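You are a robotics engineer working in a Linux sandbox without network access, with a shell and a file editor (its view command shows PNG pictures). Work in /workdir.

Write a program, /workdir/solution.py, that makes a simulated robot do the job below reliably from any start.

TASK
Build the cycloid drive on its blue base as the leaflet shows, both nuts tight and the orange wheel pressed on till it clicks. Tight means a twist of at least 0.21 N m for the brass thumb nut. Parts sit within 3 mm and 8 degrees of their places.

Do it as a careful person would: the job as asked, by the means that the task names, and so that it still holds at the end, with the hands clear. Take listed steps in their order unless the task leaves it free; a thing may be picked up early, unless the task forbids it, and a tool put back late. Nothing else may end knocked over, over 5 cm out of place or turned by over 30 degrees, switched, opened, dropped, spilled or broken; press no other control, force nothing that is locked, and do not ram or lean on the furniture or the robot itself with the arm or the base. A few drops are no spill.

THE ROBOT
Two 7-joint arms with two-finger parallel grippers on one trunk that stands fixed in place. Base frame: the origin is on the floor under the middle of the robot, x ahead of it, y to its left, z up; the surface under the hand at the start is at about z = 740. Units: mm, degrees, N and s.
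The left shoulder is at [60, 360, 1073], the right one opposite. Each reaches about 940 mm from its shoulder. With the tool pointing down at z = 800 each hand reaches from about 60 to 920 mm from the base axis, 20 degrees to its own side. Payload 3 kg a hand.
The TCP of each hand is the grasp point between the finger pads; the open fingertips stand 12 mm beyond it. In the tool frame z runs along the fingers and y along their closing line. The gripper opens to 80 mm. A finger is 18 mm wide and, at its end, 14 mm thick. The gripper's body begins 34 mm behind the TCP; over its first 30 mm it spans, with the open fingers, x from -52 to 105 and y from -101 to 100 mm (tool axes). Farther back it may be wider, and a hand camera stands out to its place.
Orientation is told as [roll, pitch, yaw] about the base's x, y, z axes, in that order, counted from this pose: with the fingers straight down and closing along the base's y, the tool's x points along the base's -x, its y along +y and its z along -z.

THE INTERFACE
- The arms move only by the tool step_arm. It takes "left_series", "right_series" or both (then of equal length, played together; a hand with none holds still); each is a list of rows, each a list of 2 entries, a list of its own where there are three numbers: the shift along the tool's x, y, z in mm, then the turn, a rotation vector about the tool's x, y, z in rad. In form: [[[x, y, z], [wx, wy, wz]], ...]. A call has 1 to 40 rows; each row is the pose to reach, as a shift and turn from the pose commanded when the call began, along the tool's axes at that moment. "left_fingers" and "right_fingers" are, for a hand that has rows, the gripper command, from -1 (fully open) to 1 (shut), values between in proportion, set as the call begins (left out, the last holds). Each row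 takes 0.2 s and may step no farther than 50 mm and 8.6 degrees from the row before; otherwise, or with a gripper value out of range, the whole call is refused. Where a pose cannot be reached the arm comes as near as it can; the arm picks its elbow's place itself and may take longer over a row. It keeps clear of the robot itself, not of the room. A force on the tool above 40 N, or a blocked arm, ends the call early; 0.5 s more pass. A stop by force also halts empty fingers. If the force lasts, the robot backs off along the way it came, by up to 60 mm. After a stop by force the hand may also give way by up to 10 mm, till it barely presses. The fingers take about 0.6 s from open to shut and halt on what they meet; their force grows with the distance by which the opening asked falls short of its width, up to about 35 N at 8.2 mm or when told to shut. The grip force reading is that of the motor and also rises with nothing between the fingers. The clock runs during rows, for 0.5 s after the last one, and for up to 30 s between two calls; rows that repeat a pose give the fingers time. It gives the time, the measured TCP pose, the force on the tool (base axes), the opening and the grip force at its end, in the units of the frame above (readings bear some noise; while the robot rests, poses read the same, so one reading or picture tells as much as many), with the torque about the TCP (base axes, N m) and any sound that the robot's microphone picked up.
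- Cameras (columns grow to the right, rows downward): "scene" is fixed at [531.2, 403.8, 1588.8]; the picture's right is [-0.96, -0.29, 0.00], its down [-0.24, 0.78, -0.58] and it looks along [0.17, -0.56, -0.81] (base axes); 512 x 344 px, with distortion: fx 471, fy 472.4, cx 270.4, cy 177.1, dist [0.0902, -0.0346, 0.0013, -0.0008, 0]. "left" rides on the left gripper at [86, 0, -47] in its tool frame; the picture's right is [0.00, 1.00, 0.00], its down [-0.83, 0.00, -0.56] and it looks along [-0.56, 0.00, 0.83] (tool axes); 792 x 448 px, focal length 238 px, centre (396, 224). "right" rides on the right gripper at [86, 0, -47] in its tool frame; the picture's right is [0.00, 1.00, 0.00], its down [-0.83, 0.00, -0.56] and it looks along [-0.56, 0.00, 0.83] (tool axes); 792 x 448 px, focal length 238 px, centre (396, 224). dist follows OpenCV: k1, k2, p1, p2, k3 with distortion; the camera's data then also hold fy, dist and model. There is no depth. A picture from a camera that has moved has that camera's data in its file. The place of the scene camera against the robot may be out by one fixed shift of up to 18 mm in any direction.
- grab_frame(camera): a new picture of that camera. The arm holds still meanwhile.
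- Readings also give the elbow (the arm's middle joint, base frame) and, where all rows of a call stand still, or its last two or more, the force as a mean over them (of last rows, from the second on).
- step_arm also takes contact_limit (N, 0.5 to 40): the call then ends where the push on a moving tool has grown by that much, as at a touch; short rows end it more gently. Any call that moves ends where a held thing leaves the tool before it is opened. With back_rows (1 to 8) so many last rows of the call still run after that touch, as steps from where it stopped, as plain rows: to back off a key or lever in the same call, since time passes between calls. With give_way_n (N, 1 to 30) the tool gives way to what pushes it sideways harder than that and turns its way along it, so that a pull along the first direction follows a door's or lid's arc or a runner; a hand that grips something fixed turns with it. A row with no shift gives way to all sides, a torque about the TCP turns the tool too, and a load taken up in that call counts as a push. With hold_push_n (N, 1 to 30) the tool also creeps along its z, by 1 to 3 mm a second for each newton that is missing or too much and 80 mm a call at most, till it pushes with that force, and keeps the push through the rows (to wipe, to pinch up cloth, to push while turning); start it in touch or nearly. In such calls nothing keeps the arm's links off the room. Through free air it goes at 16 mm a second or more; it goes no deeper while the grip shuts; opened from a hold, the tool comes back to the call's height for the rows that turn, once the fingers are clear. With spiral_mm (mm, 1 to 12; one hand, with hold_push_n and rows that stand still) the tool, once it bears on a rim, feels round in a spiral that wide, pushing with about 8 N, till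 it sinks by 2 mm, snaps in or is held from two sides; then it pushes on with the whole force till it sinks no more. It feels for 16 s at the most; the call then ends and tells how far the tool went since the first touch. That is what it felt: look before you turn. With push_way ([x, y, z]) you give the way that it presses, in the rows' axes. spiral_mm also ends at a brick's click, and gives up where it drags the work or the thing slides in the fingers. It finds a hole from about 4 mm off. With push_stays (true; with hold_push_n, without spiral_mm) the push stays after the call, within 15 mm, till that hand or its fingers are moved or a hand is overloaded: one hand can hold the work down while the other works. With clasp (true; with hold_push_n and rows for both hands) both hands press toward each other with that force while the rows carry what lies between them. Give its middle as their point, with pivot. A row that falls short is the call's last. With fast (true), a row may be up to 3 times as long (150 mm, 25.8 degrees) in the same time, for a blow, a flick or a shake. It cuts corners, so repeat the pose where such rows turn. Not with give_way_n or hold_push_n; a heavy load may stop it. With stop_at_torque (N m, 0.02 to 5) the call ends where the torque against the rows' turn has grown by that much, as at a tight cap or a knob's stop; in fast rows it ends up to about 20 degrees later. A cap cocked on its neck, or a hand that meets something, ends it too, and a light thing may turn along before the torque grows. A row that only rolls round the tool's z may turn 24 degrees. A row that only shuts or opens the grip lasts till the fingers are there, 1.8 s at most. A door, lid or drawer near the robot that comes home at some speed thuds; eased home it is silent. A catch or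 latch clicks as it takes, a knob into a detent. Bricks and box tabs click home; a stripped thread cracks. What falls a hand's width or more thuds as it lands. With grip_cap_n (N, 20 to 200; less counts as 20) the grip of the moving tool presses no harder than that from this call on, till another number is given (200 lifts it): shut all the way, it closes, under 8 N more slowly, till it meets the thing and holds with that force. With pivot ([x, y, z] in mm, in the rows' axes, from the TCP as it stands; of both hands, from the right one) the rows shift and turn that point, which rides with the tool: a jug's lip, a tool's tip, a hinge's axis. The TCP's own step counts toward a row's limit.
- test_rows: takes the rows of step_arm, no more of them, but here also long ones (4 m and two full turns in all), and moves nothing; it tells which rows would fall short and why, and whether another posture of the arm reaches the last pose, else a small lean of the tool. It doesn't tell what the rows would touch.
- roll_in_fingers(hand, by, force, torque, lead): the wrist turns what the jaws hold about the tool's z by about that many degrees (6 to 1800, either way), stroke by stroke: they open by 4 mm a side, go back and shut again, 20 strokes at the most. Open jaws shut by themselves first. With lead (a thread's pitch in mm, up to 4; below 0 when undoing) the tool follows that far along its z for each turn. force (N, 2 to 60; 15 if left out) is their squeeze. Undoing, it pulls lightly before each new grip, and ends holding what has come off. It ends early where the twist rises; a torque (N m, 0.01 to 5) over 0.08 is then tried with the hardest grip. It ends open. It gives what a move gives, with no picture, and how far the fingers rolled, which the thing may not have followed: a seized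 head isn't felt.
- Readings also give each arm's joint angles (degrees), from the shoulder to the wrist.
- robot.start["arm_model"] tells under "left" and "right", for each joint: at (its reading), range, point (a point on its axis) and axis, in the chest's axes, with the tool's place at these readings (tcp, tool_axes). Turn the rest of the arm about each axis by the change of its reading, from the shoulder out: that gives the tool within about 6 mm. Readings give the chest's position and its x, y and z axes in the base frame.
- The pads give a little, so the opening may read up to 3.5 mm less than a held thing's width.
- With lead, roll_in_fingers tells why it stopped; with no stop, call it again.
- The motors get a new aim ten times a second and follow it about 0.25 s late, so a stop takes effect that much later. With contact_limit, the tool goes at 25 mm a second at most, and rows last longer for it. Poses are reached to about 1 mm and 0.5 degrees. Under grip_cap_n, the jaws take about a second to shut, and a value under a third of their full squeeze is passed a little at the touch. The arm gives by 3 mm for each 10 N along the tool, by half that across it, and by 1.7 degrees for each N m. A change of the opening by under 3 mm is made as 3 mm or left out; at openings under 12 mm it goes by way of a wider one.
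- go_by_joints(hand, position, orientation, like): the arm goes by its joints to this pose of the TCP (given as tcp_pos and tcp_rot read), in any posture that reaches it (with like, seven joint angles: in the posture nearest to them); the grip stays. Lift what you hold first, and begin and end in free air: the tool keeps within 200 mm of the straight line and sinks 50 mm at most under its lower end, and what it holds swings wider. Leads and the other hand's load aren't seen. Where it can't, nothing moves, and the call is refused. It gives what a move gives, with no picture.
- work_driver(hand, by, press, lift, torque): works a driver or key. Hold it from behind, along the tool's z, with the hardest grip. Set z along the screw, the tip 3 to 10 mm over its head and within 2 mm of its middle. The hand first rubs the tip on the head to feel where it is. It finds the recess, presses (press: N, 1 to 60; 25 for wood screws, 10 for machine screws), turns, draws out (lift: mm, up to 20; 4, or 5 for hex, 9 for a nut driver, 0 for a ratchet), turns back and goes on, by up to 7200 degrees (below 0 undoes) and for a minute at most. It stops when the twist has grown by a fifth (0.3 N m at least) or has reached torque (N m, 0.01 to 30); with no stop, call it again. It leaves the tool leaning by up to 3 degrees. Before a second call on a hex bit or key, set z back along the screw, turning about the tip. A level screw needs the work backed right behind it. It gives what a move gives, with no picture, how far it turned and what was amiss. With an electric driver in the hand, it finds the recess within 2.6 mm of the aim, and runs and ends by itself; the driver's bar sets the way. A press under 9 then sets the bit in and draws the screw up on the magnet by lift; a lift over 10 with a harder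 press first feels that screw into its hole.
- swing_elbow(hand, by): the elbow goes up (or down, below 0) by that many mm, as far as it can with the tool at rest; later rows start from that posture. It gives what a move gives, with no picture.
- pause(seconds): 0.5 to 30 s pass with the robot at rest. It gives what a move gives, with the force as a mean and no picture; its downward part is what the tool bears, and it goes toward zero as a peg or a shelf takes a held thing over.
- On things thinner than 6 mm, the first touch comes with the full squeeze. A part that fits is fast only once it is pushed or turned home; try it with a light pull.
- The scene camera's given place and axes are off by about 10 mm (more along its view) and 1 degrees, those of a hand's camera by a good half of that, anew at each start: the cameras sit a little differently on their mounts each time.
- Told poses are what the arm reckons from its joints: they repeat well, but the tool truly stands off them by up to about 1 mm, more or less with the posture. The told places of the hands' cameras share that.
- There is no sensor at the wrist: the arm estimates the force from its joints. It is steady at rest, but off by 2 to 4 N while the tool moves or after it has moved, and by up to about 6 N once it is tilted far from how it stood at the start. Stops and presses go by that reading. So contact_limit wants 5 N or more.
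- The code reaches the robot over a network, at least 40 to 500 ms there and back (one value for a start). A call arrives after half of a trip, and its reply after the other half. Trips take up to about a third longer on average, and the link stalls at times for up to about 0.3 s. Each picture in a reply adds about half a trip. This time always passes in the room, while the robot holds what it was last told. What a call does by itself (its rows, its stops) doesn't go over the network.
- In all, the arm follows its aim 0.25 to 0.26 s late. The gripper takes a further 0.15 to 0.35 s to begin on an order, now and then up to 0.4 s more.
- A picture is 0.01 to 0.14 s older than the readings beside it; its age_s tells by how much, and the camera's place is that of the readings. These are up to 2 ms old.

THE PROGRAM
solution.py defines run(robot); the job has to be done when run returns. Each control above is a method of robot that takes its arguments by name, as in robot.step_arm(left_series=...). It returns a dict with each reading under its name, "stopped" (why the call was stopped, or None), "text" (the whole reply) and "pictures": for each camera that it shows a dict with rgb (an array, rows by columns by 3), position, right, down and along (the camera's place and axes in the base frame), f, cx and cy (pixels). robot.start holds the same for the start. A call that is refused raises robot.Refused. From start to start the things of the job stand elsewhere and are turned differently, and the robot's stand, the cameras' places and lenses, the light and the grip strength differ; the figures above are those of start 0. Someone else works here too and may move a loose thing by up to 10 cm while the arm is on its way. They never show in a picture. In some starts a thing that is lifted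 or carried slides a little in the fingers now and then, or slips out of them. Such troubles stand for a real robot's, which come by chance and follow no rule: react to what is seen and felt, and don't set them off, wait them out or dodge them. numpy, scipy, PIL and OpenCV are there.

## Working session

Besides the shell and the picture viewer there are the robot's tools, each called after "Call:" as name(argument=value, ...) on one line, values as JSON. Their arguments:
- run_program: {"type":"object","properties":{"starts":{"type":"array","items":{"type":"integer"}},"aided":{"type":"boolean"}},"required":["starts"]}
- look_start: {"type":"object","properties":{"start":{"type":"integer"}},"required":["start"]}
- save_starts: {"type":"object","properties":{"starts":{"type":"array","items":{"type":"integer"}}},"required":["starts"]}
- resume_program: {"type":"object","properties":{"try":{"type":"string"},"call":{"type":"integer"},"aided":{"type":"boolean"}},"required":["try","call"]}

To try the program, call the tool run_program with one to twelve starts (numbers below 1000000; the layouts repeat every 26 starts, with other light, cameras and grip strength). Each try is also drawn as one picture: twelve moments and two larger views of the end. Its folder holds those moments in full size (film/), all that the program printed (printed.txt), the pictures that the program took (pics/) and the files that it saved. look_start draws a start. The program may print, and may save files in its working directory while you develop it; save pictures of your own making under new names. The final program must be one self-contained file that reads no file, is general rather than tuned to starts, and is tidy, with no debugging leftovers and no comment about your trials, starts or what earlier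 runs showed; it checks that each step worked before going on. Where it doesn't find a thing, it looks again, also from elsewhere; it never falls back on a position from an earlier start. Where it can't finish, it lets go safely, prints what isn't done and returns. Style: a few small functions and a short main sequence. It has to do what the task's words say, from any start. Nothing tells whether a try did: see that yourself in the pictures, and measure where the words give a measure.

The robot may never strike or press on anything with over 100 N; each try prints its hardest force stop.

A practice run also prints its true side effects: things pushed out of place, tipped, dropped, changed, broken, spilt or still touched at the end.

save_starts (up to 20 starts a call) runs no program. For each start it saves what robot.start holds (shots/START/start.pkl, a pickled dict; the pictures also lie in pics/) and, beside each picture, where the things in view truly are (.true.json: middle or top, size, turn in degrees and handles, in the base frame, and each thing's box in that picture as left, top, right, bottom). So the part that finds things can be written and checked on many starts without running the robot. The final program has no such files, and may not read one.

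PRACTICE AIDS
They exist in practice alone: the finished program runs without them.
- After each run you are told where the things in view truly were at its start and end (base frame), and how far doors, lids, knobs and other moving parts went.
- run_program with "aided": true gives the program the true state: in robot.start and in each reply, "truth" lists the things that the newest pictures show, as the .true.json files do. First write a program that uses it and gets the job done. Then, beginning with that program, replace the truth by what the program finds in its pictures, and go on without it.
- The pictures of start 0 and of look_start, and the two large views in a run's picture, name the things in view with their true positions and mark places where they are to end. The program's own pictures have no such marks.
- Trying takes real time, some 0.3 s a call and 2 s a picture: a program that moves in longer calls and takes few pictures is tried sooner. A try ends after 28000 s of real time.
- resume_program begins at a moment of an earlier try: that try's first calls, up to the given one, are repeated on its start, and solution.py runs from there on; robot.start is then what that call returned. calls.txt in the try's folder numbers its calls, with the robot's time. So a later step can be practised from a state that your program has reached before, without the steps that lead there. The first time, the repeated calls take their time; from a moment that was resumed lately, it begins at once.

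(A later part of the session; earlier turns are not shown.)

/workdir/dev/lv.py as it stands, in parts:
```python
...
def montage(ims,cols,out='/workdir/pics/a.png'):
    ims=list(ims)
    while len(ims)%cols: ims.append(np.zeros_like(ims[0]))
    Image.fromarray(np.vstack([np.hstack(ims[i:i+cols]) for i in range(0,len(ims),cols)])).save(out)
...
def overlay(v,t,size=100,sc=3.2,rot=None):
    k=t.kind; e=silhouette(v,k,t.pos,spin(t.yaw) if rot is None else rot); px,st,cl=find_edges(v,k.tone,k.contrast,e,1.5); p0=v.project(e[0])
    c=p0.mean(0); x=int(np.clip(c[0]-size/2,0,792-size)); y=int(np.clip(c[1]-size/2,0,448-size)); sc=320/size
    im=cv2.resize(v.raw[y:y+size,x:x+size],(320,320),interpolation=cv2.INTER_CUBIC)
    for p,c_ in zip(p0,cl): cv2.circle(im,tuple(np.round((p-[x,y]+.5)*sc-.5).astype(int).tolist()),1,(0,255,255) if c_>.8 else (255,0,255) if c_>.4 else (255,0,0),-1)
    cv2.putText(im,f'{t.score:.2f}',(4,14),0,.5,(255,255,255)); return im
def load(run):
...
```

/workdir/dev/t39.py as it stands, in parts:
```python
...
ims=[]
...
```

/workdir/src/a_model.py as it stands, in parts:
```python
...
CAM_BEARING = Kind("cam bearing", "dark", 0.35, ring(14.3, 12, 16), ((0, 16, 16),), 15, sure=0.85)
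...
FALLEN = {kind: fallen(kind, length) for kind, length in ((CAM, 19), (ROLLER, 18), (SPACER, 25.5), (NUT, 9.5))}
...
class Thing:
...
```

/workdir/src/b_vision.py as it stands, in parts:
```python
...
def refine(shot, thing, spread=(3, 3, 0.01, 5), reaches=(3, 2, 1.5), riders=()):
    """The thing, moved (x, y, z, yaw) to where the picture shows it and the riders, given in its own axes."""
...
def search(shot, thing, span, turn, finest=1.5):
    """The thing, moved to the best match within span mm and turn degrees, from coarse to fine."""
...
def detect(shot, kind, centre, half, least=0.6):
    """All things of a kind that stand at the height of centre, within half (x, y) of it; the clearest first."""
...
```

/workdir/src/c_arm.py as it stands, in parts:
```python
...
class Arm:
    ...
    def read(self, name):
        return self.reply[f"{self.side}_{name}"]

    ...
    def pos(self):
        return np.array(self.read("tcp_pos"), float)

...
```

```bash
cd /workdir; cat src/d_job.py
```

```text
# ---------------------------------------------------------------- the bench

SURVEY = [(-55, -160, 0), (-55, 160, 0), (-110, 0, 0), (60, -150, 70), (30, 150, -60), (60, -150, 170), (30, 150, 170)]


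class Bench:
    """The two arms, and what they know of the tray and of the things on it."""

    def __init__(self, robot):
        self.left, self.right = Arm(robot, "left"), Arm(robot, "right")
        self.base = self.tray = self.rests = self.last_pick = None
        self.loose = []       # things on the tray
        self.built = []       # things on the base, in the base's own axes

    def arm(self, arm):
        """Makes way for this arm."""
        (self.left if arm is self.right else self.right).park()
        return arm

    def find_base(self):
        """Finds the base from high up, and gives the picture that showed it."""
        arm = self.arm(self.right)
        for y in (-180, 20, -380):
            shot = arm.look_from(np.array([640.0, y]), 0, TRAVEL + 100)
            shot.mount = arm.mount = rough_mount(shot)
            for base in detect(shot, BASE, np.array([760, y, TABLE + 6 + STAND]), (200, 260), 0.5):
                self.base = replace(base, yaw=wrap(base.yaw, 180))
                return shot
        raise Trouble("the base is not to be seen")

    def look_round_base(self):
        return [self.right.look_from(self.base.pos - 15 * heading(yaw), yaw) for yaw in (0, -70, 70, 160)]

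    def calibrate(self, arm, shots):
        """Finds how the arm's camera sits on the hand, from pictures of the base."""
        first = not self.right.calibrated
        shots[0].mount = rough_mount(shots[0])
        if first:
            self.base = refine(shots[0], search(shots[0], self.base, 12, 3))
        arm.mount, base = fit_mount(shots, self.base, (4, 4, 4, 2) if first else (0.3, 0.3, 0.2, 0.1))
        note('mount', arm.side, arm.mount, base)  #DBG
        if base.score < 0.4:
            raise Trouble(f"the {arm.side} camera does not show the fingers and the base plainly")
        if first:
            self.base = base
        arm.calibrated = True

    def prepare(self):
        overview, shots = self.find_base(), self.look_round_base()
        self.calibrate(self.right, shots)
        overview.mount = self.right.mount
        self.tray = find_tray([overview] + shots, self.base)
        note('kit', self.base, self.tray)  #DBG
        if self.tray.score < 0.5:
            raise Trouble("the tray is not to be seen")
        self.survey(PARTS)
        self.rests = next((replace(t, pos=t.pos - 8 * UP) for t in self.loose if t.kind is BRIDGE), None)

    def in_place(self, thing):
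        """A thing given in the base's axes, in those of the robot."""
        return Thing(thing.kind, self.base.at(*thing.pos), self.base.yaw + thing.yaw)

    def columns(self, but=None):
        """All that a hand must keep clear of, as rows of (x, y, top, radius)."""
        plate = [(0, side * y, 0, radius) for side in (-1, 1) for y, radius in ((0, 57), (28, 40), (50, 25), (70, 12))]
        foot = [(x, y, 8 - STAND, 20) for x in (-43, -14, 14, 43) for y in (-67, -40, 40, 67)]
        pins = [(*PIN_CIRCLE * heading(60.0 * k)[:2], 16, 4) for k in range(6)]
        posts = [(0, -POST_SPAN, 43, 3), (0, POST_SPAN, 43, 3), (0, 0, 23, 4)]
        things = [t for t in self.loose if t is not but] + [self.in_place(t) for t in self.built]
        things += [self.rests] if self.rests else []
        base = [[*self.base.at(x, y, top), radius] for x, y, top, radius in plate + foot + pins + posts]
        return base + [column for thing in things for column in thing.columns()]

    def missing(self, kind):
        return kind.count - sum(t.kind is kind for t in self.built)

    def on_tray(self, shot, kind, least):
        """The things of a kind that a picture shows on the tray, save those that would lie behind the base."""
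        around = [self.base.at(x, y, z) for x, y in BASE.edges[::4, :2] for z in (-STAND, 0, 30 * bool(self.built))]
        screen = cv2.convexHull(shot.project(np.array(around)).astype(np.float32))
        things = [t for z in {0, kind.rest} for t in detect(shot, kind, self.tray.at(z=z), TRAY_HALF + 20, least)]
        things.sort(key=lambda t: -t.score)
        pixels = [tuple(shot.project(t.at(z=kind.middle)).tolist()) for t in things]
        return [t for t, pixel in zip(things, pixels) if cv2.pointPolygonTest(screen, pixel, False) <= 0]

    def spot(self, shot):
        """Adds the things that a picture shows on the tray to those known. Tells whether any of them was new."""
        seen = [t for t in self.loose if t.kind not in PARTS]
        for kind in filter(self.missing, PARTS):
            for thing in self.on_tray(shot, kind, kind.sure):
                if not thing.overlaps(seen):
                    seen.append(thing)
        new = [t for t in seen if not any(u.kind is t.kind and gap(u.pos, t.pos) < 8 for u in self.loose)]
        note('new', *new) if new else None  #DBG
        self.loose += new
        return bool(new)

    def spot_faint(self, shots, kind):
        """Adds the things of a kind, fallen or not, that no one picture shows plainly but on which several agree."""
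        for form in reversed(forms(kind)[:2]):
            for thing in agreed([t for shot in shots for t in self.on_tray(shot, form, form.sure - 0.15)], form.sure):
                if self.unseen(kind) and not thing.overlaps(self.loose):
                    note('faint', thing)  #DBG
                    self.loose.append(thing)

    def find_dropped(self, kind):
        """A thing of this kind that lies anywhere on the base and doesn't belong there, or None."""
        shots = self.look_round_base()
        self.see_base(shots[0])
        mounted = [self.in_place(t) for t in self.built if t.kind is kind]
        found = [t for shot, form, z in product(shots, forms(kind)[:2], range(0, 54, 3))
                 for t in detect(shot, form, self.base.at(z=z), (90, 90), 0.5) if not t.overlaps(mounted)]
        return next(iter(agreed(found, 1.2)), None)

    def unseen(self, kind):
        return sum(t.kind in forms(kind) for t in self.loose) < self.missing(kind)

    def survey(self, kinds):
        """Looks the tray over anew, from as many sides as it takes to find all things of these kinds."""
        arm = self.arm(self.right)
        self.loose, shots = [], []
        for x, y, yaw in SURVEY:
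            shots.append(arm.look_from(self.tray.at(x, y), yaw))
            self.spot(shots[-1])
            if len(shots) > 1 and not any(map(self.unseen, kinds)):
                return
        for kind in filter(self.unseen, kinds):
            self.spot_faint(shots, kind)

    def see_base(self, shot):
        """Follows the base, which stands loose on the tray. Tells whether the picture showed it."""
        rollers = [t for t in self.built if t.kind is ROLLER]
        base = refine(shot, self.base, (3, 3, 0.15, 2), (5, 3, 2, 1.5), rollers)
        if base.score < 0.42:
            moved = [replace(t, yaw=base.yaw + wrap(t.yaw - base.yaw, 180))
                     for t in detect(shot, BASE, self.base.pos, (170, 170), 0.3)]
            base = max([base] + [refine(shot, t, riders=rollers) for t in moved], key=lambda t: t.score)
        note('base', base, base.pos - self.base.pos)  #DBG
        if base.score > 0.33:
            self.base = replace(base, pos=np.r_[base.pos[:2], 0.7 * self.base.pos[2] + 0.3 * base.pos[2]])
        return base.score > 0.33

    def free_spots(self, thing, yaw):
        """Clear places on the tray in the right arm's easy reach: the nearest first, for a fallen thing the widest."""
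        columns, least = np.array(self.columns(thing)), thing.kind.radius + 22
        spots = []
        for x, y in product(*(np.arange(least - half, half - least, 16) for half in TRAY_HALF)):
            pos = self.tray.at(x, y)
            room = min(*(TRAY_HALF - np.abs([x, y]) + 1), gap(pos, self.base.pos) - 85,
                       *(np.linalg.norm(columns[:, :2] - pos[:2], axis=1) - columns[:, 3]))
            if room > least and self.right.stretch(pos) < REACH - 20:
                spots.append((gap(pos, thing.pos) if thing.kind in PARTS else -room, Thing(thing.kind, pos, yaw)))
        return [spot for _, spot in sorted(spots, key=lambda pair: pair[0])]

    def plan_seating(self, thing, seat, columns):
        liked_yaw = 100 if thing.kind is NUT else 0
        pitches = (0, 8, -8, 16, -16) if thing.kind in (ROLLER, SPACER) else (0, 8, -8)
        return plan_move(self.right, thing, seat, pitches, columns, self.tray, thing.kind.key, liked_yaw)

    def plan_relay(self, thing, seat, columns, lift=0, tip=0):
        """A move that sets a thing down again, where the right hand can take it to its seat."""

        def strain(arm, thing, pitch, yaws=YAWS):
            return pose_costs(arm, thing, yaws, pitch, columns, self.tray).min()

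        raised = replace(thing, pos=thing.pos + lift * UP)
        ways = [(strain(arm, raised, pitch, grasp_yaws(thing, tip)) + abs(pitch) + 6 * (arm is self.left), arm, pitch)
                for arm in (self.right, self.left) for pitch in range(-44, 45, 4) if abs(pitch + tip) <= 44]
        spots, lies = self.free_spots(thing, seat.yaw), forms(seat.kind)
        result = lies[lies.index(thing.kind) - bool(tip)]
        for _, arm, pitch in sorted((way for way in ways if np.isfinite(way[0])), key=lambda way: way[0])[:6]:
            for spot in spots:
                if strain(arm, spot, pitch + tip) < 4 and strain(self.right, spot, 0) < 1:
                    move = plan_move(arm, raised, replace(spot, kind=result), [pitch], columns, self.tray,
                                     key=360 * (thing.kind in (CAM, FALLEN[NUT]) and not tip), tip=tip)
                    if move and self.plan_seating(replace(spot, kind=seat.kind), seat, columns):
                        return replace(move, thing=thing, lift=lift)
        return None

    def relays(self, form):
        """The planners for moving a thing about on the tray, the best liked first."""
        if form in PARTS:
            ways = {}, {"lift": max(RIM + 14.5 - form.grip, 0)}
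        else:
            ways = {"tip": 72}, {"tip": -72}, {"lift": max(form.middle - 7, 2)}
        return [partial(self.plan_relay, **way) for way in ways]

    def plan(self, seat):
        """The next move that brings a thing to the seat, or nearer to it."""
        for form in forms(seat.kind):
            planners = [self.plan_seating] * (form is seat.kind) + self.relays(form)
            things = sorted((t for t in self.loose if t.kind is form), key=lambda t: self.right.stretch(t.pos))
            for planner, thing in product(planners, things):
                move = planner(thing, seat, self.columns(thing))
                if move:
                    return move
        return None


# ---------------------------------------------------------------- handling

def hover(bench, move):
    """Brings the open fingers over the thing."""
    arm, thing = bench.arm(move.arm), move.thing
    if not arm.calibrated:
        views = (bench.base.at(-90, 170), -30), (bench.base.at(-60, 150), -70)
        bench.calibrate(arm, [arm.look_from(*view) for view in views])
    arm.travel(thing.pos, move.pick_yaw, move.pitch, opening=thing.kind.width + 10)
    arm.move(thing.at(z=thing.kind.grip + 62), rest=2)


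def look_closely(bench, move):
    """Hovers over the thing and finds it anew. Tells whether the move is still good."""
    arm, thing, kind = move.arm, move.thing, move.thing.kind
    hover(bench, move)
    if kind is FALLEN[NUT] or kind.on_edge:     # the way of its axis shows from above, a bearing's from before
        shot = arm.look_from(thing.pos + (-30 if kind.on_edge else 75) * heading(move.pick_yaw), move.pick_yaw)
        hover(bench, move)
    else:
        shot = arm.look()
    seen = nut_lie(shot, thing) if kind in forms(NUT) else refine(shot, search(shot, thing, 6, 4))
    if kind is CAM:
        seen.yaw = cam_yaw(shot, seen)
    note('close', seen, seen.pos - thing.pos)  #DBG
    if seen.score < 0.4 or seen.yaw is None:
        bench.loose.remove(thing)
        bench.spot(shot)
        return False
    turned = kind in (CAM, FALLEN[NUT]) and abs(wrap(seen.yaw - thing.yaw)) > 6
    thing.kind, thing.pos, thing.yaw = seen.kind, seen.pos, seen.yaw
    return not bench.spot(shot) and not turned and seen.kind is kind


def pick(bench, move):
    """Takes the thing that the hand hovers over, and lifts it."""
    arm, thing = move.arm, move.thing
    grasp = thing.at(z=grip_height(thing.kind, move.pitch) + move.lift)
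    arm.move(grasp + (thing.kind.columns[0][2] - thing.kind.grip + 18) * UP, step=25, rest=2)
    bench.loose.remove(thing)
    if not arm.move(grasp, step=5, rest=1, contact_limit=9) and arm.pos[2] > grasp[2] + 4:
        raise Slipped(f"something is in the way at the {thing.kind.name}")
    arm.take(thing)
    bench.last_pick = move
    if thing.kind is HUB:
        arm.rise(arm.aim[2] + 40, 20, rest=1)
        find_hub_pins(arm, arm.look())
    arm.rise(step=30)


def find_hub_pins(arm, shot):
    yaws = np.arange(0, 72, 0.5)
    hub = arm.carried()
    scores = pin_scores(shot, hub, yaws)
    arm.held.yaw += yaws[scores.argmax()] - hub.yaw
    note('pins', yaws[scores.argmax()], scores.max())  #DBG


def check_hold(arm, shot):
    """Corrects the held thing's place in the fingers, should it have slid."""
    thing = arm.carried()
    seen = max((refine(shot, replace(thing, pos=thing.pos + slide * UP), (0.2, 0.2, 3, 3))
                for slide in (0, -3, -6, -9)), key=lambda t: t.score)
    note('hold', seen, (seen.pos - thing.pos) @ spin(arm.yaw), seen.yaw - thing.yaw)  #DBG
    if seen.score > 0.4 and seen.pos[2] < thing.pos[2] - 1.5:
        arm.held.pos[2] += seen.pos[2] - thing.pos[2]
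    if seen.score > 0.4 and thing.kind.period:
        arm.held.yaw += seen.yaw - thing.yaw


def tool_pose(arm, goal, near_yaw):
    """The TCP's place and the yaw that put the held thing at its goal."""
    key = goal.kind.key
    yaw = near_yaw + (wrap(goal.yaw - arm.held.yaw - near_yaw, key) if key else 0)
    return goal.pos - spin(yaw) @ arm.held.pos, yaw


def set_down(bench, arm, spot, yaw, pitch):
    """Stands the held thing on the tray. A great change of pitch tips it over."""
    pos, tip = spot.pos - spin(yaw) @ arm.held.pos, pitch - arm.pitch
    arm.travel(pos, yaw, pitch)
    arm.move(pos + 14 * UP, step=35)
    arm.move(pos - 1.5 * UP, step=4, contact_limit=6)
    bench.loose.append(replace(spot, yaw=yaw + 180 * (tip > 0) if abs(tip) > 45 else arm.carried().yaw))
    arm.release(spot.kind.width)
    arm.rise()


def put_back(bench):
    """Takes the held thing back to where it came from."""
    move = bench.last_pick
    move.arm.rise(step=15)
    set_down(bench, move.arm, move.thing, move.pick_yaw, move.pitch)


def clear_base(bench, seat):
    """Moves a thing that has dropped onto the base to the tray, where it comes to lie level."""
    thing = bench.find_dropped(seat.kind)
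    if not thing:
        return
    bench.loose.append(thing)
    moves = (planner(thing, seat, bench.columns(thing)) for planner in bench.relays(thing.kind))
    move = next(filter(None, moves), None)
    note('clear', move and (move.arm.side, move.thing, move.goal.pos, move.pitch, move.pick_yaw, move.place_yaw, move.cost, move.lift, move.tip))  #DBG
    if move:
        hover(bench, move)
        pick(bench, move)
        set_down(bench, move.arm, move.goal, move.place_yaw, move.pitch + move.tip)


def fetch(bench, seat):
    """Brings a thing for the seat into the right hand, by way of a nearer place if need be. Gives that last move."""
    surveys = 0
    for _ in range(16):
        goal = bench.in_place(seat)
        move = bench.plan(goal)
        note('plan', move and (move.arm.side, move.thing, move.goal.pos, move.pitch, move.pick_yaw, move.place_yaw, move.cost, move.lift, move.tip))  #DBG
        if not move and surveys == 2:
            break
        if not move:
            bench.survey([seat.kind])
            if bench.unseen(seat.kind):
                clear_base(bench, goal)
            surveys += 1
        elif look_closely(bench, move):
            pick(bench, move)
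            if move.goal is goal:
                return move
            set_down(bench, move.arm, move.goal, move.place_yaw, move.pitch + move.tip)
    raise Trouble(f"no {seat.kind.name} is to be found where a hand can take it")


def insert(bench, move, seat, entry):
    """Lowers the held thing onto its seat, feeling for the way in if it stands on a rim. Tells whether it got there.

    entry is the height over the plate at which its foot may first touch.
    """
    arm, kind = move.arm, seat.kind
    arm.travel(bench.in_place(seat).pos, move.place_yaw, move.pitch, rest=2)
    shot = arm.look()
    check_hold(arm, shot)
    if not bench.see_base(shot):
        return False
    nudge = {CAM: 12, DISC: 3, HUB: 2.5, BRIDGE: 0.8}.get(kind, 0)
    for k in (0, 1, -1, 2, -2, 3, -3) if nudge else (0, 0):
        goal = replace(seat, yaw=seat.yaw + k * nudge)
        if kind is CAM:
            goal.pos = THROW * heading(goal.yaw)
        pos, yaw = tool_pose(arm, bench.in_place(goal), move.place_yaw)
        arm.move(pos + (entry + 6 - seat.pos[2]) * UP, yaw, step=25, turn=6, rest=2)
        arm.move(pos - UP, step=4, contact_limit=8)
        left, before = arm.pos[2] - pos[2], np.inf
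        while 1.5 < left < before - 1:
            left, before = arm.press(8, rows=4) - pos[2], left
        if left > 2 and k == 0:
            left = arm.press(9, spiral_mm=3) - pos[2]
        note('insert', k, left, arm.pos - pos)  #DBG
        if left <= 2:
            return True
        arm.rise(pos[2] + entry + 6 - seat.pos[2], 10)
    return False


def seated(bench, seat):
    """The thing on its seat, in the base's axes, if it shows there from above or else from another side."""
    arm = bench.right
    arm.rise(rest=2)
    for yaw in (None, 0, 70, -70):
        if yaw is not None:
            arm.travel(bench.in_place(seat).pos - 25 * heading(yaw), yaw, rest=2)
        shot = arm.look()
        bench.see_base(shot)
        goal = bench.in_place(seat)
        seen = refine(shot, goal, (1.5, 1.5, 0.2, 4) if seat.kind in (CAM, CAM_BEARING, DISC) else (0.3, 0.3, 2, 2))
        note('seated', seen, seen.pos - goal.pos, seen.yaw - goal.yaw)  #DBG
        if seen.score > 0.45 and np.linalg.norm(seen.pos - goal.pos) < 2:
            return Thing(seat.kind, (seen.pos - bench.base.pos) @ spin(bench.base.yaw), seen.yaw - bench.base.yaw)
    return None


def mount(bench, kind, place, entry, yaw=0.0, stop=None, fasten=None):
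    """Puts one part on its place on the base, and sees that it sits there.

    stop is the height to which the fingers bring it, if that isn't its last; fasten then does the rest.
    """
    seat = Thing(kind, np.array(place, float), yaw)
    brought = seat if stop is None else replace(seat, pos=np.r_[seat.pos[:2], stop])
    for _ in range(5):
        note('MOUNT', kind.name, seat.pos)  #DBG
        try:
            move = fetch(bench, brought)
            if not insert(bench, move, brought, entry):
                put_back(bench)
                continue
            if fasten:
                fasten(bench, seat)
            bench.right.release(kind.width)
            thing = seated(bench, seat) or (seat if fasten else None)
        except Slipped as why:
            print(f"Trying again: {why}.")
            for arm in (bench.left, bench.right):
                if not arm.parked:
                    arm.release(kind.width)
                    arm.rise()
            over_seat = gap(bench.right.pos, bench.in_place(seat).pos) < 20
            thing = seated(bench, seat) if over_seat and not fasten else None
        if thing:
            bench.built.append(thing)
            return thing
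        bench.loose = []
    raise Trouble(f"the {kind.name} does not go onto its place")


def turning_range(arm):
    """The yaws between which the hand can turn where it is."""
    low, high = arm.yaw_range(arm.aim)
    ends = []
    for way in (-2, 2):
        yaw = arm.yaw
        while low < yaw + way < high and arm.stretch(arm.aim, yaw + way, arm.pitch) < REACH:
            yaw += way
        ends.append(yaw)
    return ends


def stroke(arm, centre, start, end, **limits):
    """Grips the nut at one yaw, turns it toward the other and lets go. Gives the turn made and the twist borne."""
    arm.move(centre, start, turn=24)
    arm.fingers(0)
    if arm.read("opening") < NUT.width - 5:
        raise Slipped("the nut is not on its post")
    arm.move(centre - (start - end) / 360 * UP, end, **limits)
    twist = arm.read("wrist_torque")[2]
    arm.release(NUT.width)
    note('stroke', start, arm.yaw, twist - arm.read("wrist_torque")[2])  #DBG
    return start - arm.yaw, twist - arm.read("wrist_torque")[2]


def wring(arm, nut, centre, yaw, quick):
    """Turns the nut till the pads have slipped on it many times, and gives the greatest twist that it bore.

    So many of the strokes are quick ones, which bite harder but drag the loose base: the hand follows it by sight.
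    """
    twists, last = [], None
    for k in range(36):
        start = yaw + 40 - 5 * (k % 6)
        twist = stroke(arm, centre, start, start - 70, turn=24 if 4 <= len(twists) < 4 + quick else 7)[1]
        if twists or twist > 0.1:
            twists.append(twist)
            shot = arm.look()
            seen = refine(shot, search(shot, last or nut, 24, 0))
            note('follow', seen, seen.pos - (last or nut).pos)  #DBG
            note_truth(arm)  #DBG
            if seen.score > 0.6:
                centre, last = centre + seen.pos - (last or seen).pos, seen
        if len(twists) >= 10 and max(twists) > TIGHT + 0.04:
            break
    return max(twists, default=0)


def screw_down(bench, seat):
    """Runs the nut down its post, then wrings it tight; a weak grip needs quick strokes for that."""
    arm, nut = bench.right, bench.in_place(seat)
    low, high = turning_range(arm)
    quick = 5 if arm.read("finger_force") < 35 else 0
    lowest = nut.pos[2] + grip_height(NUT, arm.pitch) + 0.3
    centre, start, turned = arm.aim - UP, arm.yaw, 0.0
    arm.held = None
    while turned < THREAD + 250:
        turn, _ = stroke(arm, centre, start, low, turn=24, stop_at_torque=0.3)
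        if turn < start - low - 1 and turned + turn > THREAD - 150:
            break
        start, turned = high, turned + max(turn, 20)
        centre[2] = max(centre[2] - turn / 360, lowest)
    twist = wring(arm, nut, np.r_[centre[:2], lowest], (low + high) / 2, quick)
    if twist < TIGHT:
        raise Trouble("a nut does not come tight")
    print(f"The nut bore a twist of {twist:.2f} N m.")


def press_home(bench, seat):
    """Pushes the wheel on till it clicks, at need with the shut fingers on its top."""
    arm = bench.right
    arm.clicked = False
    arm.press(26, rows=6)
    if not arm.clicked:
        arm.release(WHEEL.width)
        top = bench.in_place(seat).at(z=14 + 12)
        arm.rise(top[2] + 8)
        arm.fingers(0)
        arm.move(top, step=3, contact_limit=8)
        arm.press(30, rows=8)
        arm.rise(top[2] + 8)
    if not arm.clicked:
        raise Trouble("the wheel does not click")


# ---------------------------------------------------------------- the job

def build(bench):
    bench.prepare()
    cam = mount(bench, CAM, (THROW, 0, 0), entry=23)
    crank = bearing(mount(bench, CAM_BEARING, THROW * heading(bearing(cam.pos)), entry=23).pos)
    for angle in (0, 60, -60, 120, -120, 180):
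        mount(bench, ROLLER, PIN_CIRCLE * heading(angle), entry=16)
    disc = mount(bench, DISC, THROW * heading(crank), entry=23, yaw=36 - crank / 5)
    mount(bench, HUB, (0, 0, 2), entry=19, yaw=disc.yaw)
    for y in (POST_SPAN, -POST_SPAN):
        mount(bench, SPACER, (0, y, 0), entry=43)
    mount(bench, BRIDGE, (0, 0, 25.5), entry=52, yaw=90)
    mount(bench, TOP_BEARING, (0, 0, 28.5), entry=52, stop=32.5)
    for y in (-POST_SPAN, POST_SPAN):
        mount(bench, NUT, (0, y, 33.5), entry=43, stop=39.5, fasten=screw_down)
    mount(bench, WHEEL, (0, 0, 41), entry=52, stop=42, fasten=press_home)


def run(robot):
    bench = Bench(robot)
    try:
        build(bench)
        print("The drive is built.")
    except (Trouble, Slipped, robot.Refused) as why:
        undone = ", ".join(kind.name for kind in PARTS if bench.missing(kind))
        print(f"Stopped: {why}. Not done: {undone}.")
    for arm in (bench.left, bench.right):
        with suppress(Trouble, Slipped, robot.Refused):
            if arm.held:
                put_back(bench)
        with suppress(Trouble, Slipped, robot.Refused):
            arm.park()
```

```bash
cd /workdir; cat dev/x7.py; cat dev/plays.py; cat dev/nuts.py; ls runs/032_start111 | head -20
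```

```text
# ---- bearing trials
def tell(tag, kind):
    note(tag, [(x['centre'], x['tilt'], x['yaw']) for x in _N[1] or [] if x['name'] == kind.name])
def build(bench):
    bench.prepare(); arm = bench.right
    rng = np.random.default_rng(int(abs(bench.base.pos[0] * 1000)))
    for kind in (CAM_BEARING,) * 5 + (TOP_BEARING,) * 3:
        seat = Thing(kind, np.array([0, 0, 30.]))
        note('PLAY', kind.name)
        try:
            move = fetch(bench, seat); arm.look(); tell('HELD', kind)
            put_back(bench); thing = bench.loose[-1]
            _pm = plan_move; liked = rng.uniform(-90, 150)
            globals()['plan_move'] = lambda *a, **k: _pm(*a, **{**k, 'liked_yaw': liked}) if k else _pm(*a)
            move = bench.plan_relay(thing, bench.in_place(seat), bench.columns(thing), tip=72) or bench.plan_relay(thing, bench.in_place(seat), bench.columns(thing), tip=-72)
            globals()['plan_move'] = _pm
            if move:
                hover(bench, move); pick(bench, move)
                move.arm.travel(move.goal.pos, move.place_yaw, move.pitch + move.tip * 1.22); move.arm.move(move.goal.at(z=rng.uniform(42, 55)))
                move.arm.held = None; move.arm.fingers(45); arm.robot.pause(seconds=2); _N[0] += 1; move.arm.rise()
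                move.arm.look_from(move.goal.pos, 0)
            tell('LIES', kind)
        except Slipped as why: note('SLIPPED', why); arm.release(32); arm.rise(); bench.left.release(32); bench.left.rise()
        except Trouble as why: note('SLIPPED', why)
        bench.loose = []
    for kind in (CAM_BEARING, TOP_BEARING):
        note('PLAY', kind.name); fetch(bench, Thing(kind, np.array([0, 0, 30.]))); arm.look(); tell('HELD', kind); put_back(bench)
import sys,re,glob
for f in sorted(glob.glob(f'/workdir/runs/{sys.argv[1]}*/log.txt')):
    print('==',f.split('/')[-2]); t=open(f).read(); out=''
    for l in t[t.find('# PLAY'):].split('\n'):
        if l.startswith('# PLAY') or l.startswith('# MOUNT'): print(out); out=l[2:8]
        m=re.match(r'# (LIES|HELD) \[(.*)\]',l)
        if m: out+=f' {m[1]}'+str([x for x in eval('['+m[2]+']') if x[0][2]!=837]).replace('.0','').replace(' ','')
        m=re.match(r'# close <(\w)[^\[]*\[([^\]]*)\] (\S+) s(\S+)>',l)
        if m: out+=f' {m[1].upper()}{m[4][1:]}'+(f'@{float(m[3]):.0f}' if m[1]=='f' else '')
        m=re.match(r'# plan (\w)\w+ <.*\] (\S+) \S+ \S+ \S+ (\S+) (\S+)$',l)
        if m: out+=f' |{m[1]}{m[2]}'+(f't{m[4]}' if m[4]!='0' else '')+(f'^' if float(m[3]) else '')
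        if l.startswith(('# plan None','# faint','# SLIP','# clear')): out+=' '+{'p':'?','f':'faint','S':l[2:],'c':l[2:40]}[l[2]]
    print(out)
exec(open('/workdir/dev/lv.py').read())
import sys
for f in sorted(sum((glob.glob(f'runs/{a}*/log.txt') for a in sys.argv[1:]),[])):
    run=f.split('/')[1]; S=pickle.load(open(f'runs/{run}/shots.pkl','rb')); lines=open(f).read().split('# MOUNT nut')[1:]
    for part in lines:
        part=part.split('# MOUNT')[0]; sh=re.findall(r'shot (\d+) (\w+)',part)
        ins=[int(i) for i,t in sh if t=='insert']; 
        if not ins or not S[ins[0]]['truth']: continue
        d=S[ins[0]]; n0=[x for x in d['truth'] if 'nut' in x['name'] and x['centre'][2]>860]; b0=[x['yaw'] for x in d['truth'] if 'bearing bridge' in x['name']]
        e=[int(i) for i,t in sh if t=='seated']
        n1=e and [x for x in S[e[0]]['truth'] if 'nut' in x['name'] and gap(x['centre'],d['pos'])<9]; b1=e and [x['yaw'] for x in S[e[0]]['truth'] if 'bearing bridge' in x['name']]
        g=re.findall(r" take .* (\S+) *$",part,re.M); il=re.search(r'# insert 0 (\S+)',part)[1]; z=re.findall(r'\d+ \S+ r insert .*?\] \[',part)[-1].split(',')[-1][:6]
        print(run,part[:9],'grip',g[-1],'left',il,z,'wrings',part.count('# wring'),n0 and n0[0]['yaw'],n1 and n1[0]['yaw'],'over',n0 and n1 and wrap(n0[0]['yaw']-b0[0]+20-n1[0]['yaw']+b1[0]))
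calls.txt
film
film.png
log.txt
pics
printed.txt
shots.pkl
solution.py
```

```bash
cd /workdir; cat dev/dbg.py; cat dev/lv.py; grep -n -i "force\b.*stop\|stopped" runs/032_start111/log.txt | cut -c1-220 | head -20
```

```text
# ---- debugging
import pickle as _pk, sys as _sys
np.set_printoptions(precision=2, suppress=True, linewidth=250)
_LOG = open('log.txt', 'w'); _SHOTS = []; _N = [0, None]
def _f(a):
    if isinstance(a, Thing): return f'<{a.kind.name} {np.round(a.pos,2)} {a.yaw if a.yaw is None else round(float(a.yaw),1)} s{a.score:.2f}>'
    if isinstance(a, tuple): return ' '.join(map(_f, a))
    if isinstance(a, (float, np.floating)): return f'{a:.2f}'
    return str(a)
def note(*a): print('#', *map(_f, a), file=_LOG, flush=True)
def note_call(arm, n, limits):
    o = arm.reply; _N[0] += 1
    extra = [l[:150] for l in o['text'].split('\n') if not l.startswith(('left_', 'right_', 'chest', 'time_s', 'left joints', 'right joints'))]
    lim = {k.replace('right_', '').replace('left_', '')[:7]: round(v, 2) for k, v in limits.items() if k != 'push_way'}
    print(_N[0], o['time_s'], arm.side[0], _sys._getframe(3).f_code.co_name, n, lim or '', arm.read('tcp_pos'), arm.read('tcp_rot'), 'F', arm.read('ft_force'), 'Tz', arm.read('wrist_torque')[2], 'o', arm.read('opening'), arm.read('finger_force'), extra or '', file=_LOG, flush=True)
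def note_shot(arm):
    _N[0] += 1
    h = arm.held and arm.carried()
    _SHOTS.append(dict(call=_N[0], side=arm.side, pos=arm.pos, rot=arm.rot, opening=arm.read('opening'), mount=arm.mount, tag=_sys._getframe(2).f_code.co_name, held=h and (h.kind.name, h.pos, h.yaw), truth=_N[1]))
    _pk.dump(_SHOTS, open('shots.pkl', 'wb'))
    tr = [(np.array(x['centre']) - h.pos - [0, 0, h.kind.columns[0][2] / 2], x['size'], x['yaw']) for x in _N[1] or [] if h and gap(x['centre'], h.pos) < 25 and abs(x['centre'][2] - h.pos[2]) < 40]
    print(_N[0], 'shot', len(_SHOTS) - 1, _SHOTS[-1]['tag'], ('TRUE', h.kind.name, tr, round(h.yaw, 1)) if h else '', file=_LOG, flush=True)
def note_truth(arm):
    if 'truth' not in arm.robot.start: return
    note('TRUTH', [(x['name'][:8], x['centre'][:2], x['yaw']) for x in _N[1] or [] if 'bearing bridge' in x['name'] or 'nut' in x['name'] and gap(x['centre'], arm.pos) < 15])
_run = run
def run(robot):
    class Spy:
        def __getattr__(self, k): return getattr(robot, k)
        def grab_frame(self, **kw):
            o = robot.grab_frame(**kw); _N[1] = o.get('truth'); return o
    _run(Spy())
import pickle,glob,time
exec(''.join(open(f).read() for f in sorted(glob.glob('/workdir/src/[a-c]_*.py'))))
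from PIL import Image
np.set_printoptions(precision=2,suppress=True,linewidth=200)
STARTS=[0,1,3,4,5,6,8,10,12,17,23,24]
def old(path,mount=np.zeros(7)):
    d=pickle.load(open(path+'.pkl','rb')); s=Shot(d['pic'],d['tcp'],d['R'],d.get('open',80.),mount); s.truth=d.get('truth'); s.raw=d['pic']['rgb']; return s
def draw(shot,pts,box=None,sc=2,col=(255,0,0)):
    im=cv2.resize(shot.raw,None,fx=sc,fy=sc,interpolation=cv2.INTER_CUBIC)
    for p in shot.project(pts): cv2.circle(im,tuple(np.round((p+.5)*sc-.5).astype(int).tolist()),1,col,-1) if sc>2 else cv2.circle(im,tuple(np.round((p+.5)*sc-.5).astype(int).tolist()),0,col,-1)
    if box is not None:
        x,y,w,h=box; x=int(np.clip(x,0,792-w)); y=int(np.clip(y,0,448-h)); im=im[int(y*sc):int(y*sc)+int(h*sc),int(x*sc):int(x*sc)+int(w*sc)]
    return im
def montage(ims,cols,out='/workdir/pics/a.png'):
    ims=list(ims)
    while len(ims)%cols: ims.append(np.zeros_like(ims[0]))
    Image.fromarray(np.vstack([np.hstack(ims[i:i+cols]) for i in range(0,len(ims),cols)])).save(out)
NAMES={'ring roller':ROLLER,'bridge spacer':SPACER,'eccentric cam':CAM,'cam bearing':CAM_BEARING,'lobed disc':DISC,'output hub':HUB,'bearing bridge':BRIDGE,'top bearing':TOP_BEARING,'brass thumb nut':NUT,'output wheel':WHEEL}
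def truth(layout):
    import json
    T=[]
    for f in glob.glob(f'/workdir/shots/{layout}/pics/*.true.json')+glob.glob(f'/workdir/shots/{layout}/*.true.json'):
        j=json.load(open(f)); T+=j if isinstance(j,list) else j['things']
    for f in glob.glob(f'/workdir/runs/007_start{layout}/*v*.pkl'): T+=pickle.load(open(f,'rb'))['truth']
    out={}
    for t in T:
        if t['name'] in NAMES: out[(t['name'],*t['centre'][:2])]=Thing(NAMES[t['name']],np.array([*t['centre'][:2],746.+NAMES[t['name']].rest]),t['yaw']-90.*(t['name']!='bearing bridge'))
    return list(out.values())
def overlay(v,t,size=100,sc=3.2,rot=None):
    k=t.kind; e=silhouette(v,k,t.pos,spin(t.yaw) if rot is None else rot); px,st,cl=find_edges(v,k.tone,k.contrast,e,1.5); p0=v.project(e[0])
    c=p0.mean(0); x=int(np.clip(c[0]-size/2,0,792-size)); y=int(np.clip(c[1]-size/2,0,448-size)); sc=320/size
    im=cv2.resize(v.raw[y:y+size,x:x+size],(320,320),interpolation=cv2.INTER_CUBIC)
    for p,c_ in zip(p0,cl): cv2.circle(im,tuple(np.round((p-[x,y]+.5)*sc-.5).astype(int).tolist()),1,(0,255,255) if c_>.8 else (255,0,255) if c_>.4 else (255,0,0),-1)
    cv2.putText(im,f'{t.score:.2f}',(4,14),0,.5,(255,255,255)); return im
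def load(run):
    import json
    run=run if run.startswith('runs') else 'runs/'+run
    S=pickle.load(open(run+'/shots.pkl','rb')); F=[f for f in sorted(glob.glob(run+'/pics/*.png'),key=lambda f:int(f.split('/')[-1].split('_')[0])) if '/000_' not in f]; F=F[len(F)-len(S):]
    class Lazy:
        def __len__(self): return len(S)
        def __getitem__(self,i):
            d=S[i]; j=json.load(open(F[i][:-3]+'json')); j['rgb']=np.array(Image.open(F[i]).convert('RGB'))
            s=Shot(j,d['pos'],d['rot'],d['opening'],d['mount']); s.raw=j['rgb']; s.d=d; s.truth=d['truth']; return s
    L=Lazy(); L.S=S; return L
KIND={k.name:k for k in PARTS}
import re
def notes(run,tag):
    """(shot index, Thing, line) for notes of this tag"""
    out=[]; i=None
    for l in open(f'runs/{run}/log.txt'):
        w=l.split()
        if len(w)>2 and w[1]=='shot': i=int(w[2])
        elif l.startswith('# '+tag):
            m=re.search(r'<([^\[]*) \[([^\]]*)\] (\S+) s(\S+)>',l)
            out.append((i,Thing({**KIND,'base':BASE,'tray':TRAY}[m[1]],np.array(m[2].split(),float),0. if m[3]=='None' else float(m[3]),float(m[4])),l))
    return out
def note(*a): pass
34:26 51.0 r set_down 4 {'contact': 6} [634.9, 159.9, 760.9] [0.2, 0.1, 64.1] F [1.6, -1.8, 0.0] Tz 0.08 o 31.6 28.6 ["stopped in row 4 (right hand): the force on the tool changed by as much as was asked; the commanded p
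71:56 107.6 r set_down 4 {'contact': 6} [629.1, -190.9, 760.9] [0.0, 0.2, 24.0] F [0.2, -1.1, 0.1] Tz 0.23 o 31.6 28.2 ["stopped in row 4 (right hand): the force on the tool changed by as much as was asked; the commanded
228:183 383.8 r build 3  [668.9, -195.1, 807.7] [-2.9, 59.5, 57.8] F [3.5, -2.4, -4.0] Tz -0.03 o 30.8 27.6 ['stops so far: 1, the hardest at 40 N', 'stopped in row 3 (right hand): the force on the tool passed its limit 
255:203 418.8 r set_down 4 {'contact': 6} [729.1, -192.1, 759.9] [-0.4, -0.2, 23.9] F [-0.5, -1.1, -1.8] Tz 0.21 o 28.9 28.4 ['stops so far: 1, the hardest at 40 N', "stopped in row 4 (right hand): the force on the tool 
280:220 449.0 r set_down 4 {'contact': 6} [728.9, -192.4, 759.9] [0.0, 0.2, 24.3] F [0.1, -0.8, 1.2] Tz 0.18 o 28.9 28.2 ['stops so far: 1, the hardest at 40 N', "stopped in row 4 (right hand): the force on the tool chan
360:280 577.3 r set_down 4 {'contact': 6} [665.5, -196.3, 761.3] [0.0, 0.0, -0.1] F [1.3, -1.9, 1.0] Tz 0.27 o 30.8 27.7 ['stops so far: 1, the hardest at 40 N', "stopped in row 4 (right hand): the force on the tool chan
```

```bash
cd /workdir; python dev/plays.py 032 | cut -c1-420; grep -n "SLIPPED" -B9 runs/032_start111/log.txt | cut -c1-200 | head -40
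```

```text
== 032_start109

PLAY c |r0 C.00 HELD[([635,60,895],0,180)] LIES[([628,61,762],90,38)]
PLAY c ? ? ? SLIPPED no cam bearing is to be found where a hand can take it
PLAY c ? ? ? SLIPPED no cam bearing is to be found where a hand can take it
PLAY c ? ? ? SLIPPED no cam bearing is to be found where a hand can take it
PLAY c ? ? ? SLIPPED no cam bearing is to be found where a hand can take it
PLAY t ? |r0 T.98 HELD[([625,-315,893],0,123)] LIES[([606,-317,761],90,-86)]
PLAY t ? faint |r-44t72 F.82@4 |r0 T.00 SLIPPED something is in the way at the top bearing
PLAY t ? |r0 T.91 HELD[([664,52,894],0,7)] SLIPPED something is in the way at the top bearing
PLAY c ? faint |r28t-72 F.92@-49 |r0 C.00 HELD[([681,-299,895],0,96)]
PLAY t |r0 T.92 HELD[([664,52,894],0,7)]
== 032_start111

PLAY c |r0 C.00 HELD[([635,160,895],0,180)] LIES[([628,-191,754],180,112)]
PLAY c ? |r0 C.00 HELD[([628,-191,895],180,112)] LIES[([628,-196,754],0,100)]
PLAY c ? |r0 C.07 |r0 C.00 HELD[([677,-186,895],0,99)] LIES[([630,-211,762],90,134)]
PLAY c ? faint |r-44t72 F.96@44 SLIPPED something is in the way at the fallen cam bearing
PLAY c ? faint |r28t-72 F.99@44 |r0 C.00 HELD[([667,-196,894],180,126)] LIES[([662,-203,762],90,150)]
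PLAY t ? |r0 T.00 HELD[([728,-192,893],0,75)] LIES[([728,-192,893],0,75)]
PLAY t ? |r0 T.00 HELD[([728,-192,893],0,75)] LIES[([728,-192,893],0,75)]
PLAY t ? |r0 T.00 HELD[([728,-193,894],0,75)] LIES[([728,-193,894],0,75)]
PLAY c ? faint |r-44t72 F.98@60 |r0 C.00 HELD[([666,-196,895],180,128)]
PLAY t |r0 T.00 HELD[([729,-192,893],0,75)]
153-121 248.6 r hover 4  [630.9, -210.7, 824.8] [0.1, 44.1, -148.1] F [3.7, -0.4, -2.5] Tz 0.19 o 41.7 0.1 
154-122 250.7 r rise 2  [631.5, -210.1, 902.1] [0.1, 44.0, -148.1] F [1.8, -1.4, -1.4] Tz 0.15 o 41.7 0.2 
155-123 252.8 r travel 6 {'fast': 1, 'fingers': -1.0} [656.1, -194.1, 902.3] [0.1, -0.3, -148.0] F [1.0, -1.8, -2.1] Tz 0.02 o 80.0 0.0 
156-124 shot 28 look_from 
157-125 255.2 r travel 3 {'fast': 1, 'fingers': -0.05} [631.3, -209.8, 902.2] [0.1, 44.0, -147.8] F [1.3, -1.6, -0.2] Tz 0.21 o 41.7 0.0 
158-126 257.0 r hover 4  [631.0, -210.5, 824.0] [0.1, 44.0, -147.8] F [3.4, -1.0, -0.8] Tz 0.35 o 41.7 0.1 
159-# close <fallen cam bearing [ 630.45 -210.25  746.13] 44.0 s0.96> [-0.1   0.54  0.  ]
160-127 259.7 r pick 4  [630.6, -210.1, 798.9] [-0.4, 43.9, -148.6] F [2.4, -0.7, -2.2] Tz 0.23 o 41.7 0.1 
161-128 261.6 r pick 8 {'contact': 9} [632.0, -210.8, 780.8] [-0.7, 43.4, -148.2] F [2.1, -0.6, 1.1] Tz 0.26 o 41.7 0.0 ['right hand out of reach, approached as far as the arm can: row 5 (row 5: joint
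162:# SLIPPED something is in the way at the fallen cam bearing
```

```bash
cd /workdir; grep -n "SLIPPED" -B12 runs/032_start109/log.txt | cut -c1-200 | head -40; grep -n "TRUE\|LIES" runs/032_start109/log.txt | cut -c1-200 | tail -22
```

```text
94-77 shot 27 look_from 
95-78 212.5 r travel 12 {'fast': 1, 'fingers': -1.0} [775.7, -176.5, 901.9] [0.2, -0.1, 0.1] F [1.5, 0.2, -0.7] Tz 0.06 o 79.8 0.0 
96-79 shot 28 look_from 
97-80 215.2 r travel 7 {'fast': 1, 'fingers': -1.0} [785.1, -162.6, 902.3] [0.1, 0.1, -70.1] F [0.3, -0.8, 0.6] Tz 0.01 o 79.8 0.1 
98-81 shot 29 look_from 
99-82 218.5 r travel 10 {'fast': 1, 'fingers': -1.0} [785.7, -190.9, 902.0] [0.0, 0.2, 69.9] F [1.6, 1.0, -0.5] Tz -0.01 o 79.8 0.1 
100-83 shot 30 look_from 
101-84 221.4 r travel 8 {'fast': 1, 'fingers': -1.0} [805.0, -181.8, 901.9] [0.2, 0.0, 160.1] F [0.6, 0.5, 0.2] Tz 0.0 o 79.8 0.0 
102-85 shot 31 look_from 
103-# base <base [ 790.37 -176.15  795.62] -0.3 s0.87> [-0.32  0.31 -0.31]
104-# agreed <cam bearing [ 850.53 -141.86  846.84] 0.0 s0.50> 0.50
105-# plan None
106:# SLIPPED no cam bearing is to be found where a hand can take it
--
151-121 shot 49 look_from 
152-122 383.4 r travel 12 {'fast': 1, 'fingers': -1.0} [776.5, -176.5, 902.6] [0.0, 0.0, 0.1] F [0.5, -0.1, 0.3] Tz 0.06 o 79.8 0.1 
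153-123 shot 50 look_from 
154-124 386.1 r travel 7 {'fast': 1, 'fingers': -1.0} [785.2, -162.2, 901.9] [0.1, 0.2, -69.8] F [-0.7, -1.1, -0.7] Tz 0.08 o 79.8 0.0 
155-125 shot 51 look_from 
156-126 389.4 r travel 10 {'fast': 1, 'fingers': -1.0} [785.2, -190.2, 902.2] [-0.1, 0.3, 70.1] F [0.0, -0.5, -0.2] Tz -0.04 o 79.8 0.0 
157-127 shot 52 look_from 
158-128 392.3 r travel 8 {'fast': 1, 'fingers': -1.0} [805.1, -181.4, 902.1] [0.1, -0.1, 159.7] F [0.9, -0.9, 1.2] Tz 0.06 o 79.8 0.0 
159-129 shot 53 look_from 
160-# base <base [ 790.93 -176.5   795.62] -0.2 s0.87> [ 0.39 -0.08 -0.14]
161-# agreed <cam bearing [ 862.57 -139.62  840.72] 0.0 s0.51> 0.51 <cam bearing [ 857.58 -140.28  843.72] 0.0 s0.50> 0.50
162-# plan None
163:# SLIPPED no cam bearing is to be found where a hand can take it
--
208-165 shot 71 look_from 
209-166 554.1 r travel 12 {'fast': 1, 'fingers': -1.0} [775.9, -176.7, 902.6] [0.2, 0.0, 0.2] F [1.1, -1.2, 0.5] Tz -0.04 o 79.8 0.1 
210-167 shot 72 look_from 
211-168 557.0 r travel 7 {'fast': 1, 'fingers': -1.0} [785.3, -161.9, 902.2] [-0.1, 0.1, -70.0] F [0.4, 0.8, -0.3] Tz 0.13 o 79.8 0.0 
212-169 shot 73 look_from 
213-170 560.2 r travel 10 {'fast': 1, 'fingers': -1.0} [785.5, -190.5, 902.2] [0.1, 0.1, 69.9] F [0.8, 0.2, -1.7] Tz 0.0 o 79.8 0.1 
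214-171 shot 74 look_from 
215-172 563.2 r travel 8 {'fast': 1, 'fingers': -1.0} [804.2, -181.4, 901.4] [0.0, 0.0, 159.8] F [-0.9, -0.3, -0.3] Tz 0.13 o 79.8 0.0 
216-173 shot 75 look_from 
217-# base <base [ 790.69 -176.48  795.61] -0.3 s0.86> [ 0.13 -0.2  -0.05]
218-# agreed <cam bearing [ 857.05 -140.75  843.64] 0.0 s0.54> 0.54 <cam bearing [ 862.06 -140.09  840.64] 0.0 s0.51> 0.51
219-# plan None
30:23 shot 8 build ('TRUE', 'cam bearing', [(array([-0.2 ,  1.3 ,  0.45]), [32.0, 31.0, 16.0], 180.0)], np.float64(0.0))
49:# LIES [([628.0, 61.0, 762.0], 90, 38.0)]
295:229 shot 101 build ('TRUE', 'top bearing', [(array([ 0.99,  0.9 , -0.05]), [30.0, 29.0, 10.0], 123.0)], np.float64(0.0))
314:# LIES [([606.0, -317.0, 761.0], 90, -86.0)]
383:299 shot 115 build ('TRUE', 'top bearing', [(array([0.11, 0.33, 0.75]), [30.0, 29.0, 10.0], 7.0)], np.float64(0.1))
446:350 shot 125 build ('TRUE', 'cam bearing', [(array([1.69, 0.9 , 0.15]), [32.0, 31.0, 16.0], 96.0)], np.float64(160.1))
463:363 shot 127 build ('TRUE', 'top bearing', [(array([ 0.17, -0.04,  1.05]), [30.0, 29.0, 10.0], 7.0)], np.float64(0.0))
```

```bash
cd /workdir; cat > dev/t54.py <<'E'
exec(open('/workdir/dev/lv.py').read())
L=load('032_start109'); ims=[]
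t=Thing(FALLEN[CAM_BEARING],np.array([628,61,746.]),38-90.)
for i in range(10,17):
    v=L[i]; r=refine(v,search(v,t,6,20)); print(i,L.S[i]['tag'],v.pos,r.pos,round(r.yaw),round(r.score,2), [(x.pos[:2].round(),round(x.yaw),round(x.score,2)) for x in detect(v,t.kind,np.array([628,61,746.]),(60,60),0.5)])
    ims.append(overlay(v,r,120))
montage(ims,4)
E
python dev/t54.py; sed -n 49,82p runs/032_start109/log.txt | grep '#' | cut -c1-250
```

```text
10 look_from [ 679.7 -339.1  902.3] [620.2  53.2 746. ] -78 0.0 []
11 look_from [680.8 -17.5 901. ] [629.11  66.95 746.  ] -73 0.24 []
12 look_from [ 625.9 -178.7  902.6] [628.52  60.1  746.  ] -53 0.79 []
13 look_from [ 795.9 -329.4  901.9] [626.24  68.96 746.  ] -51 0.4 []
14 look_from [765.3 -28.3 901.9] [620.2  53.2 746. ] -78 0.0 []
15 look_from [ 795.7 -328.6  902.2] [627.5   62.37 746.  ] -52 0.96 []
16 look_from [765.  -27.8 901.5] [627.09  60.35 746.  ] -49 0.96 []
# LIES [([628.0, 61.0, 762.0], 90, 38.0)]
# PLAY cam bearing
# plan None
# new <bridge [ 640.12 -176.48  756.05] 90.0 s0.98> <lobed disc [ 820.45 -377.1   746.05] -21.1 s0.98> <hub [ 716.31 -376.78  746.05] 0.0 s1.00> <wheel [ 634.45 -386.16  746.05] 0.0 s0.83> <top bearing [ 625.   -316.55  746.05] 0.0 s0.95> <cam [735.6
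# new <nut [630.81  -0.74 746.05] 0.0 s0.95> <roller [845.56 -39.78 746.05] 0.0 s1.00> <spacer [735.16  64.   746.05] 0.0 s1.00>
# base <base [ 790.7  -176.46  795.68] -0.4 s0.86> [ 0.55 -0.33 -0.36]
# agreed <cam bearing [ 856.07 -140.56  843.93] 0.0 s0.51> 0.51 <cam bearing [ 861.1  -139.86  840.93] 0.0 s0.50> 0.50
# plan None
# new <bridge [ 640.14 -176.1   756.05] 90.0 s0.97> <lobed disc [ 820.57 -376.44  746.05] -21.1 s0.98> <hub [ 716.39 -376.14  746.05] 0.0 s1.00> <wheel [ 634.65 -385.47  746.05] 0.0 s0.84> <top bearing [ 625.22 -315.99  746.05] 0.0 s0.97> <cam [735.6
```

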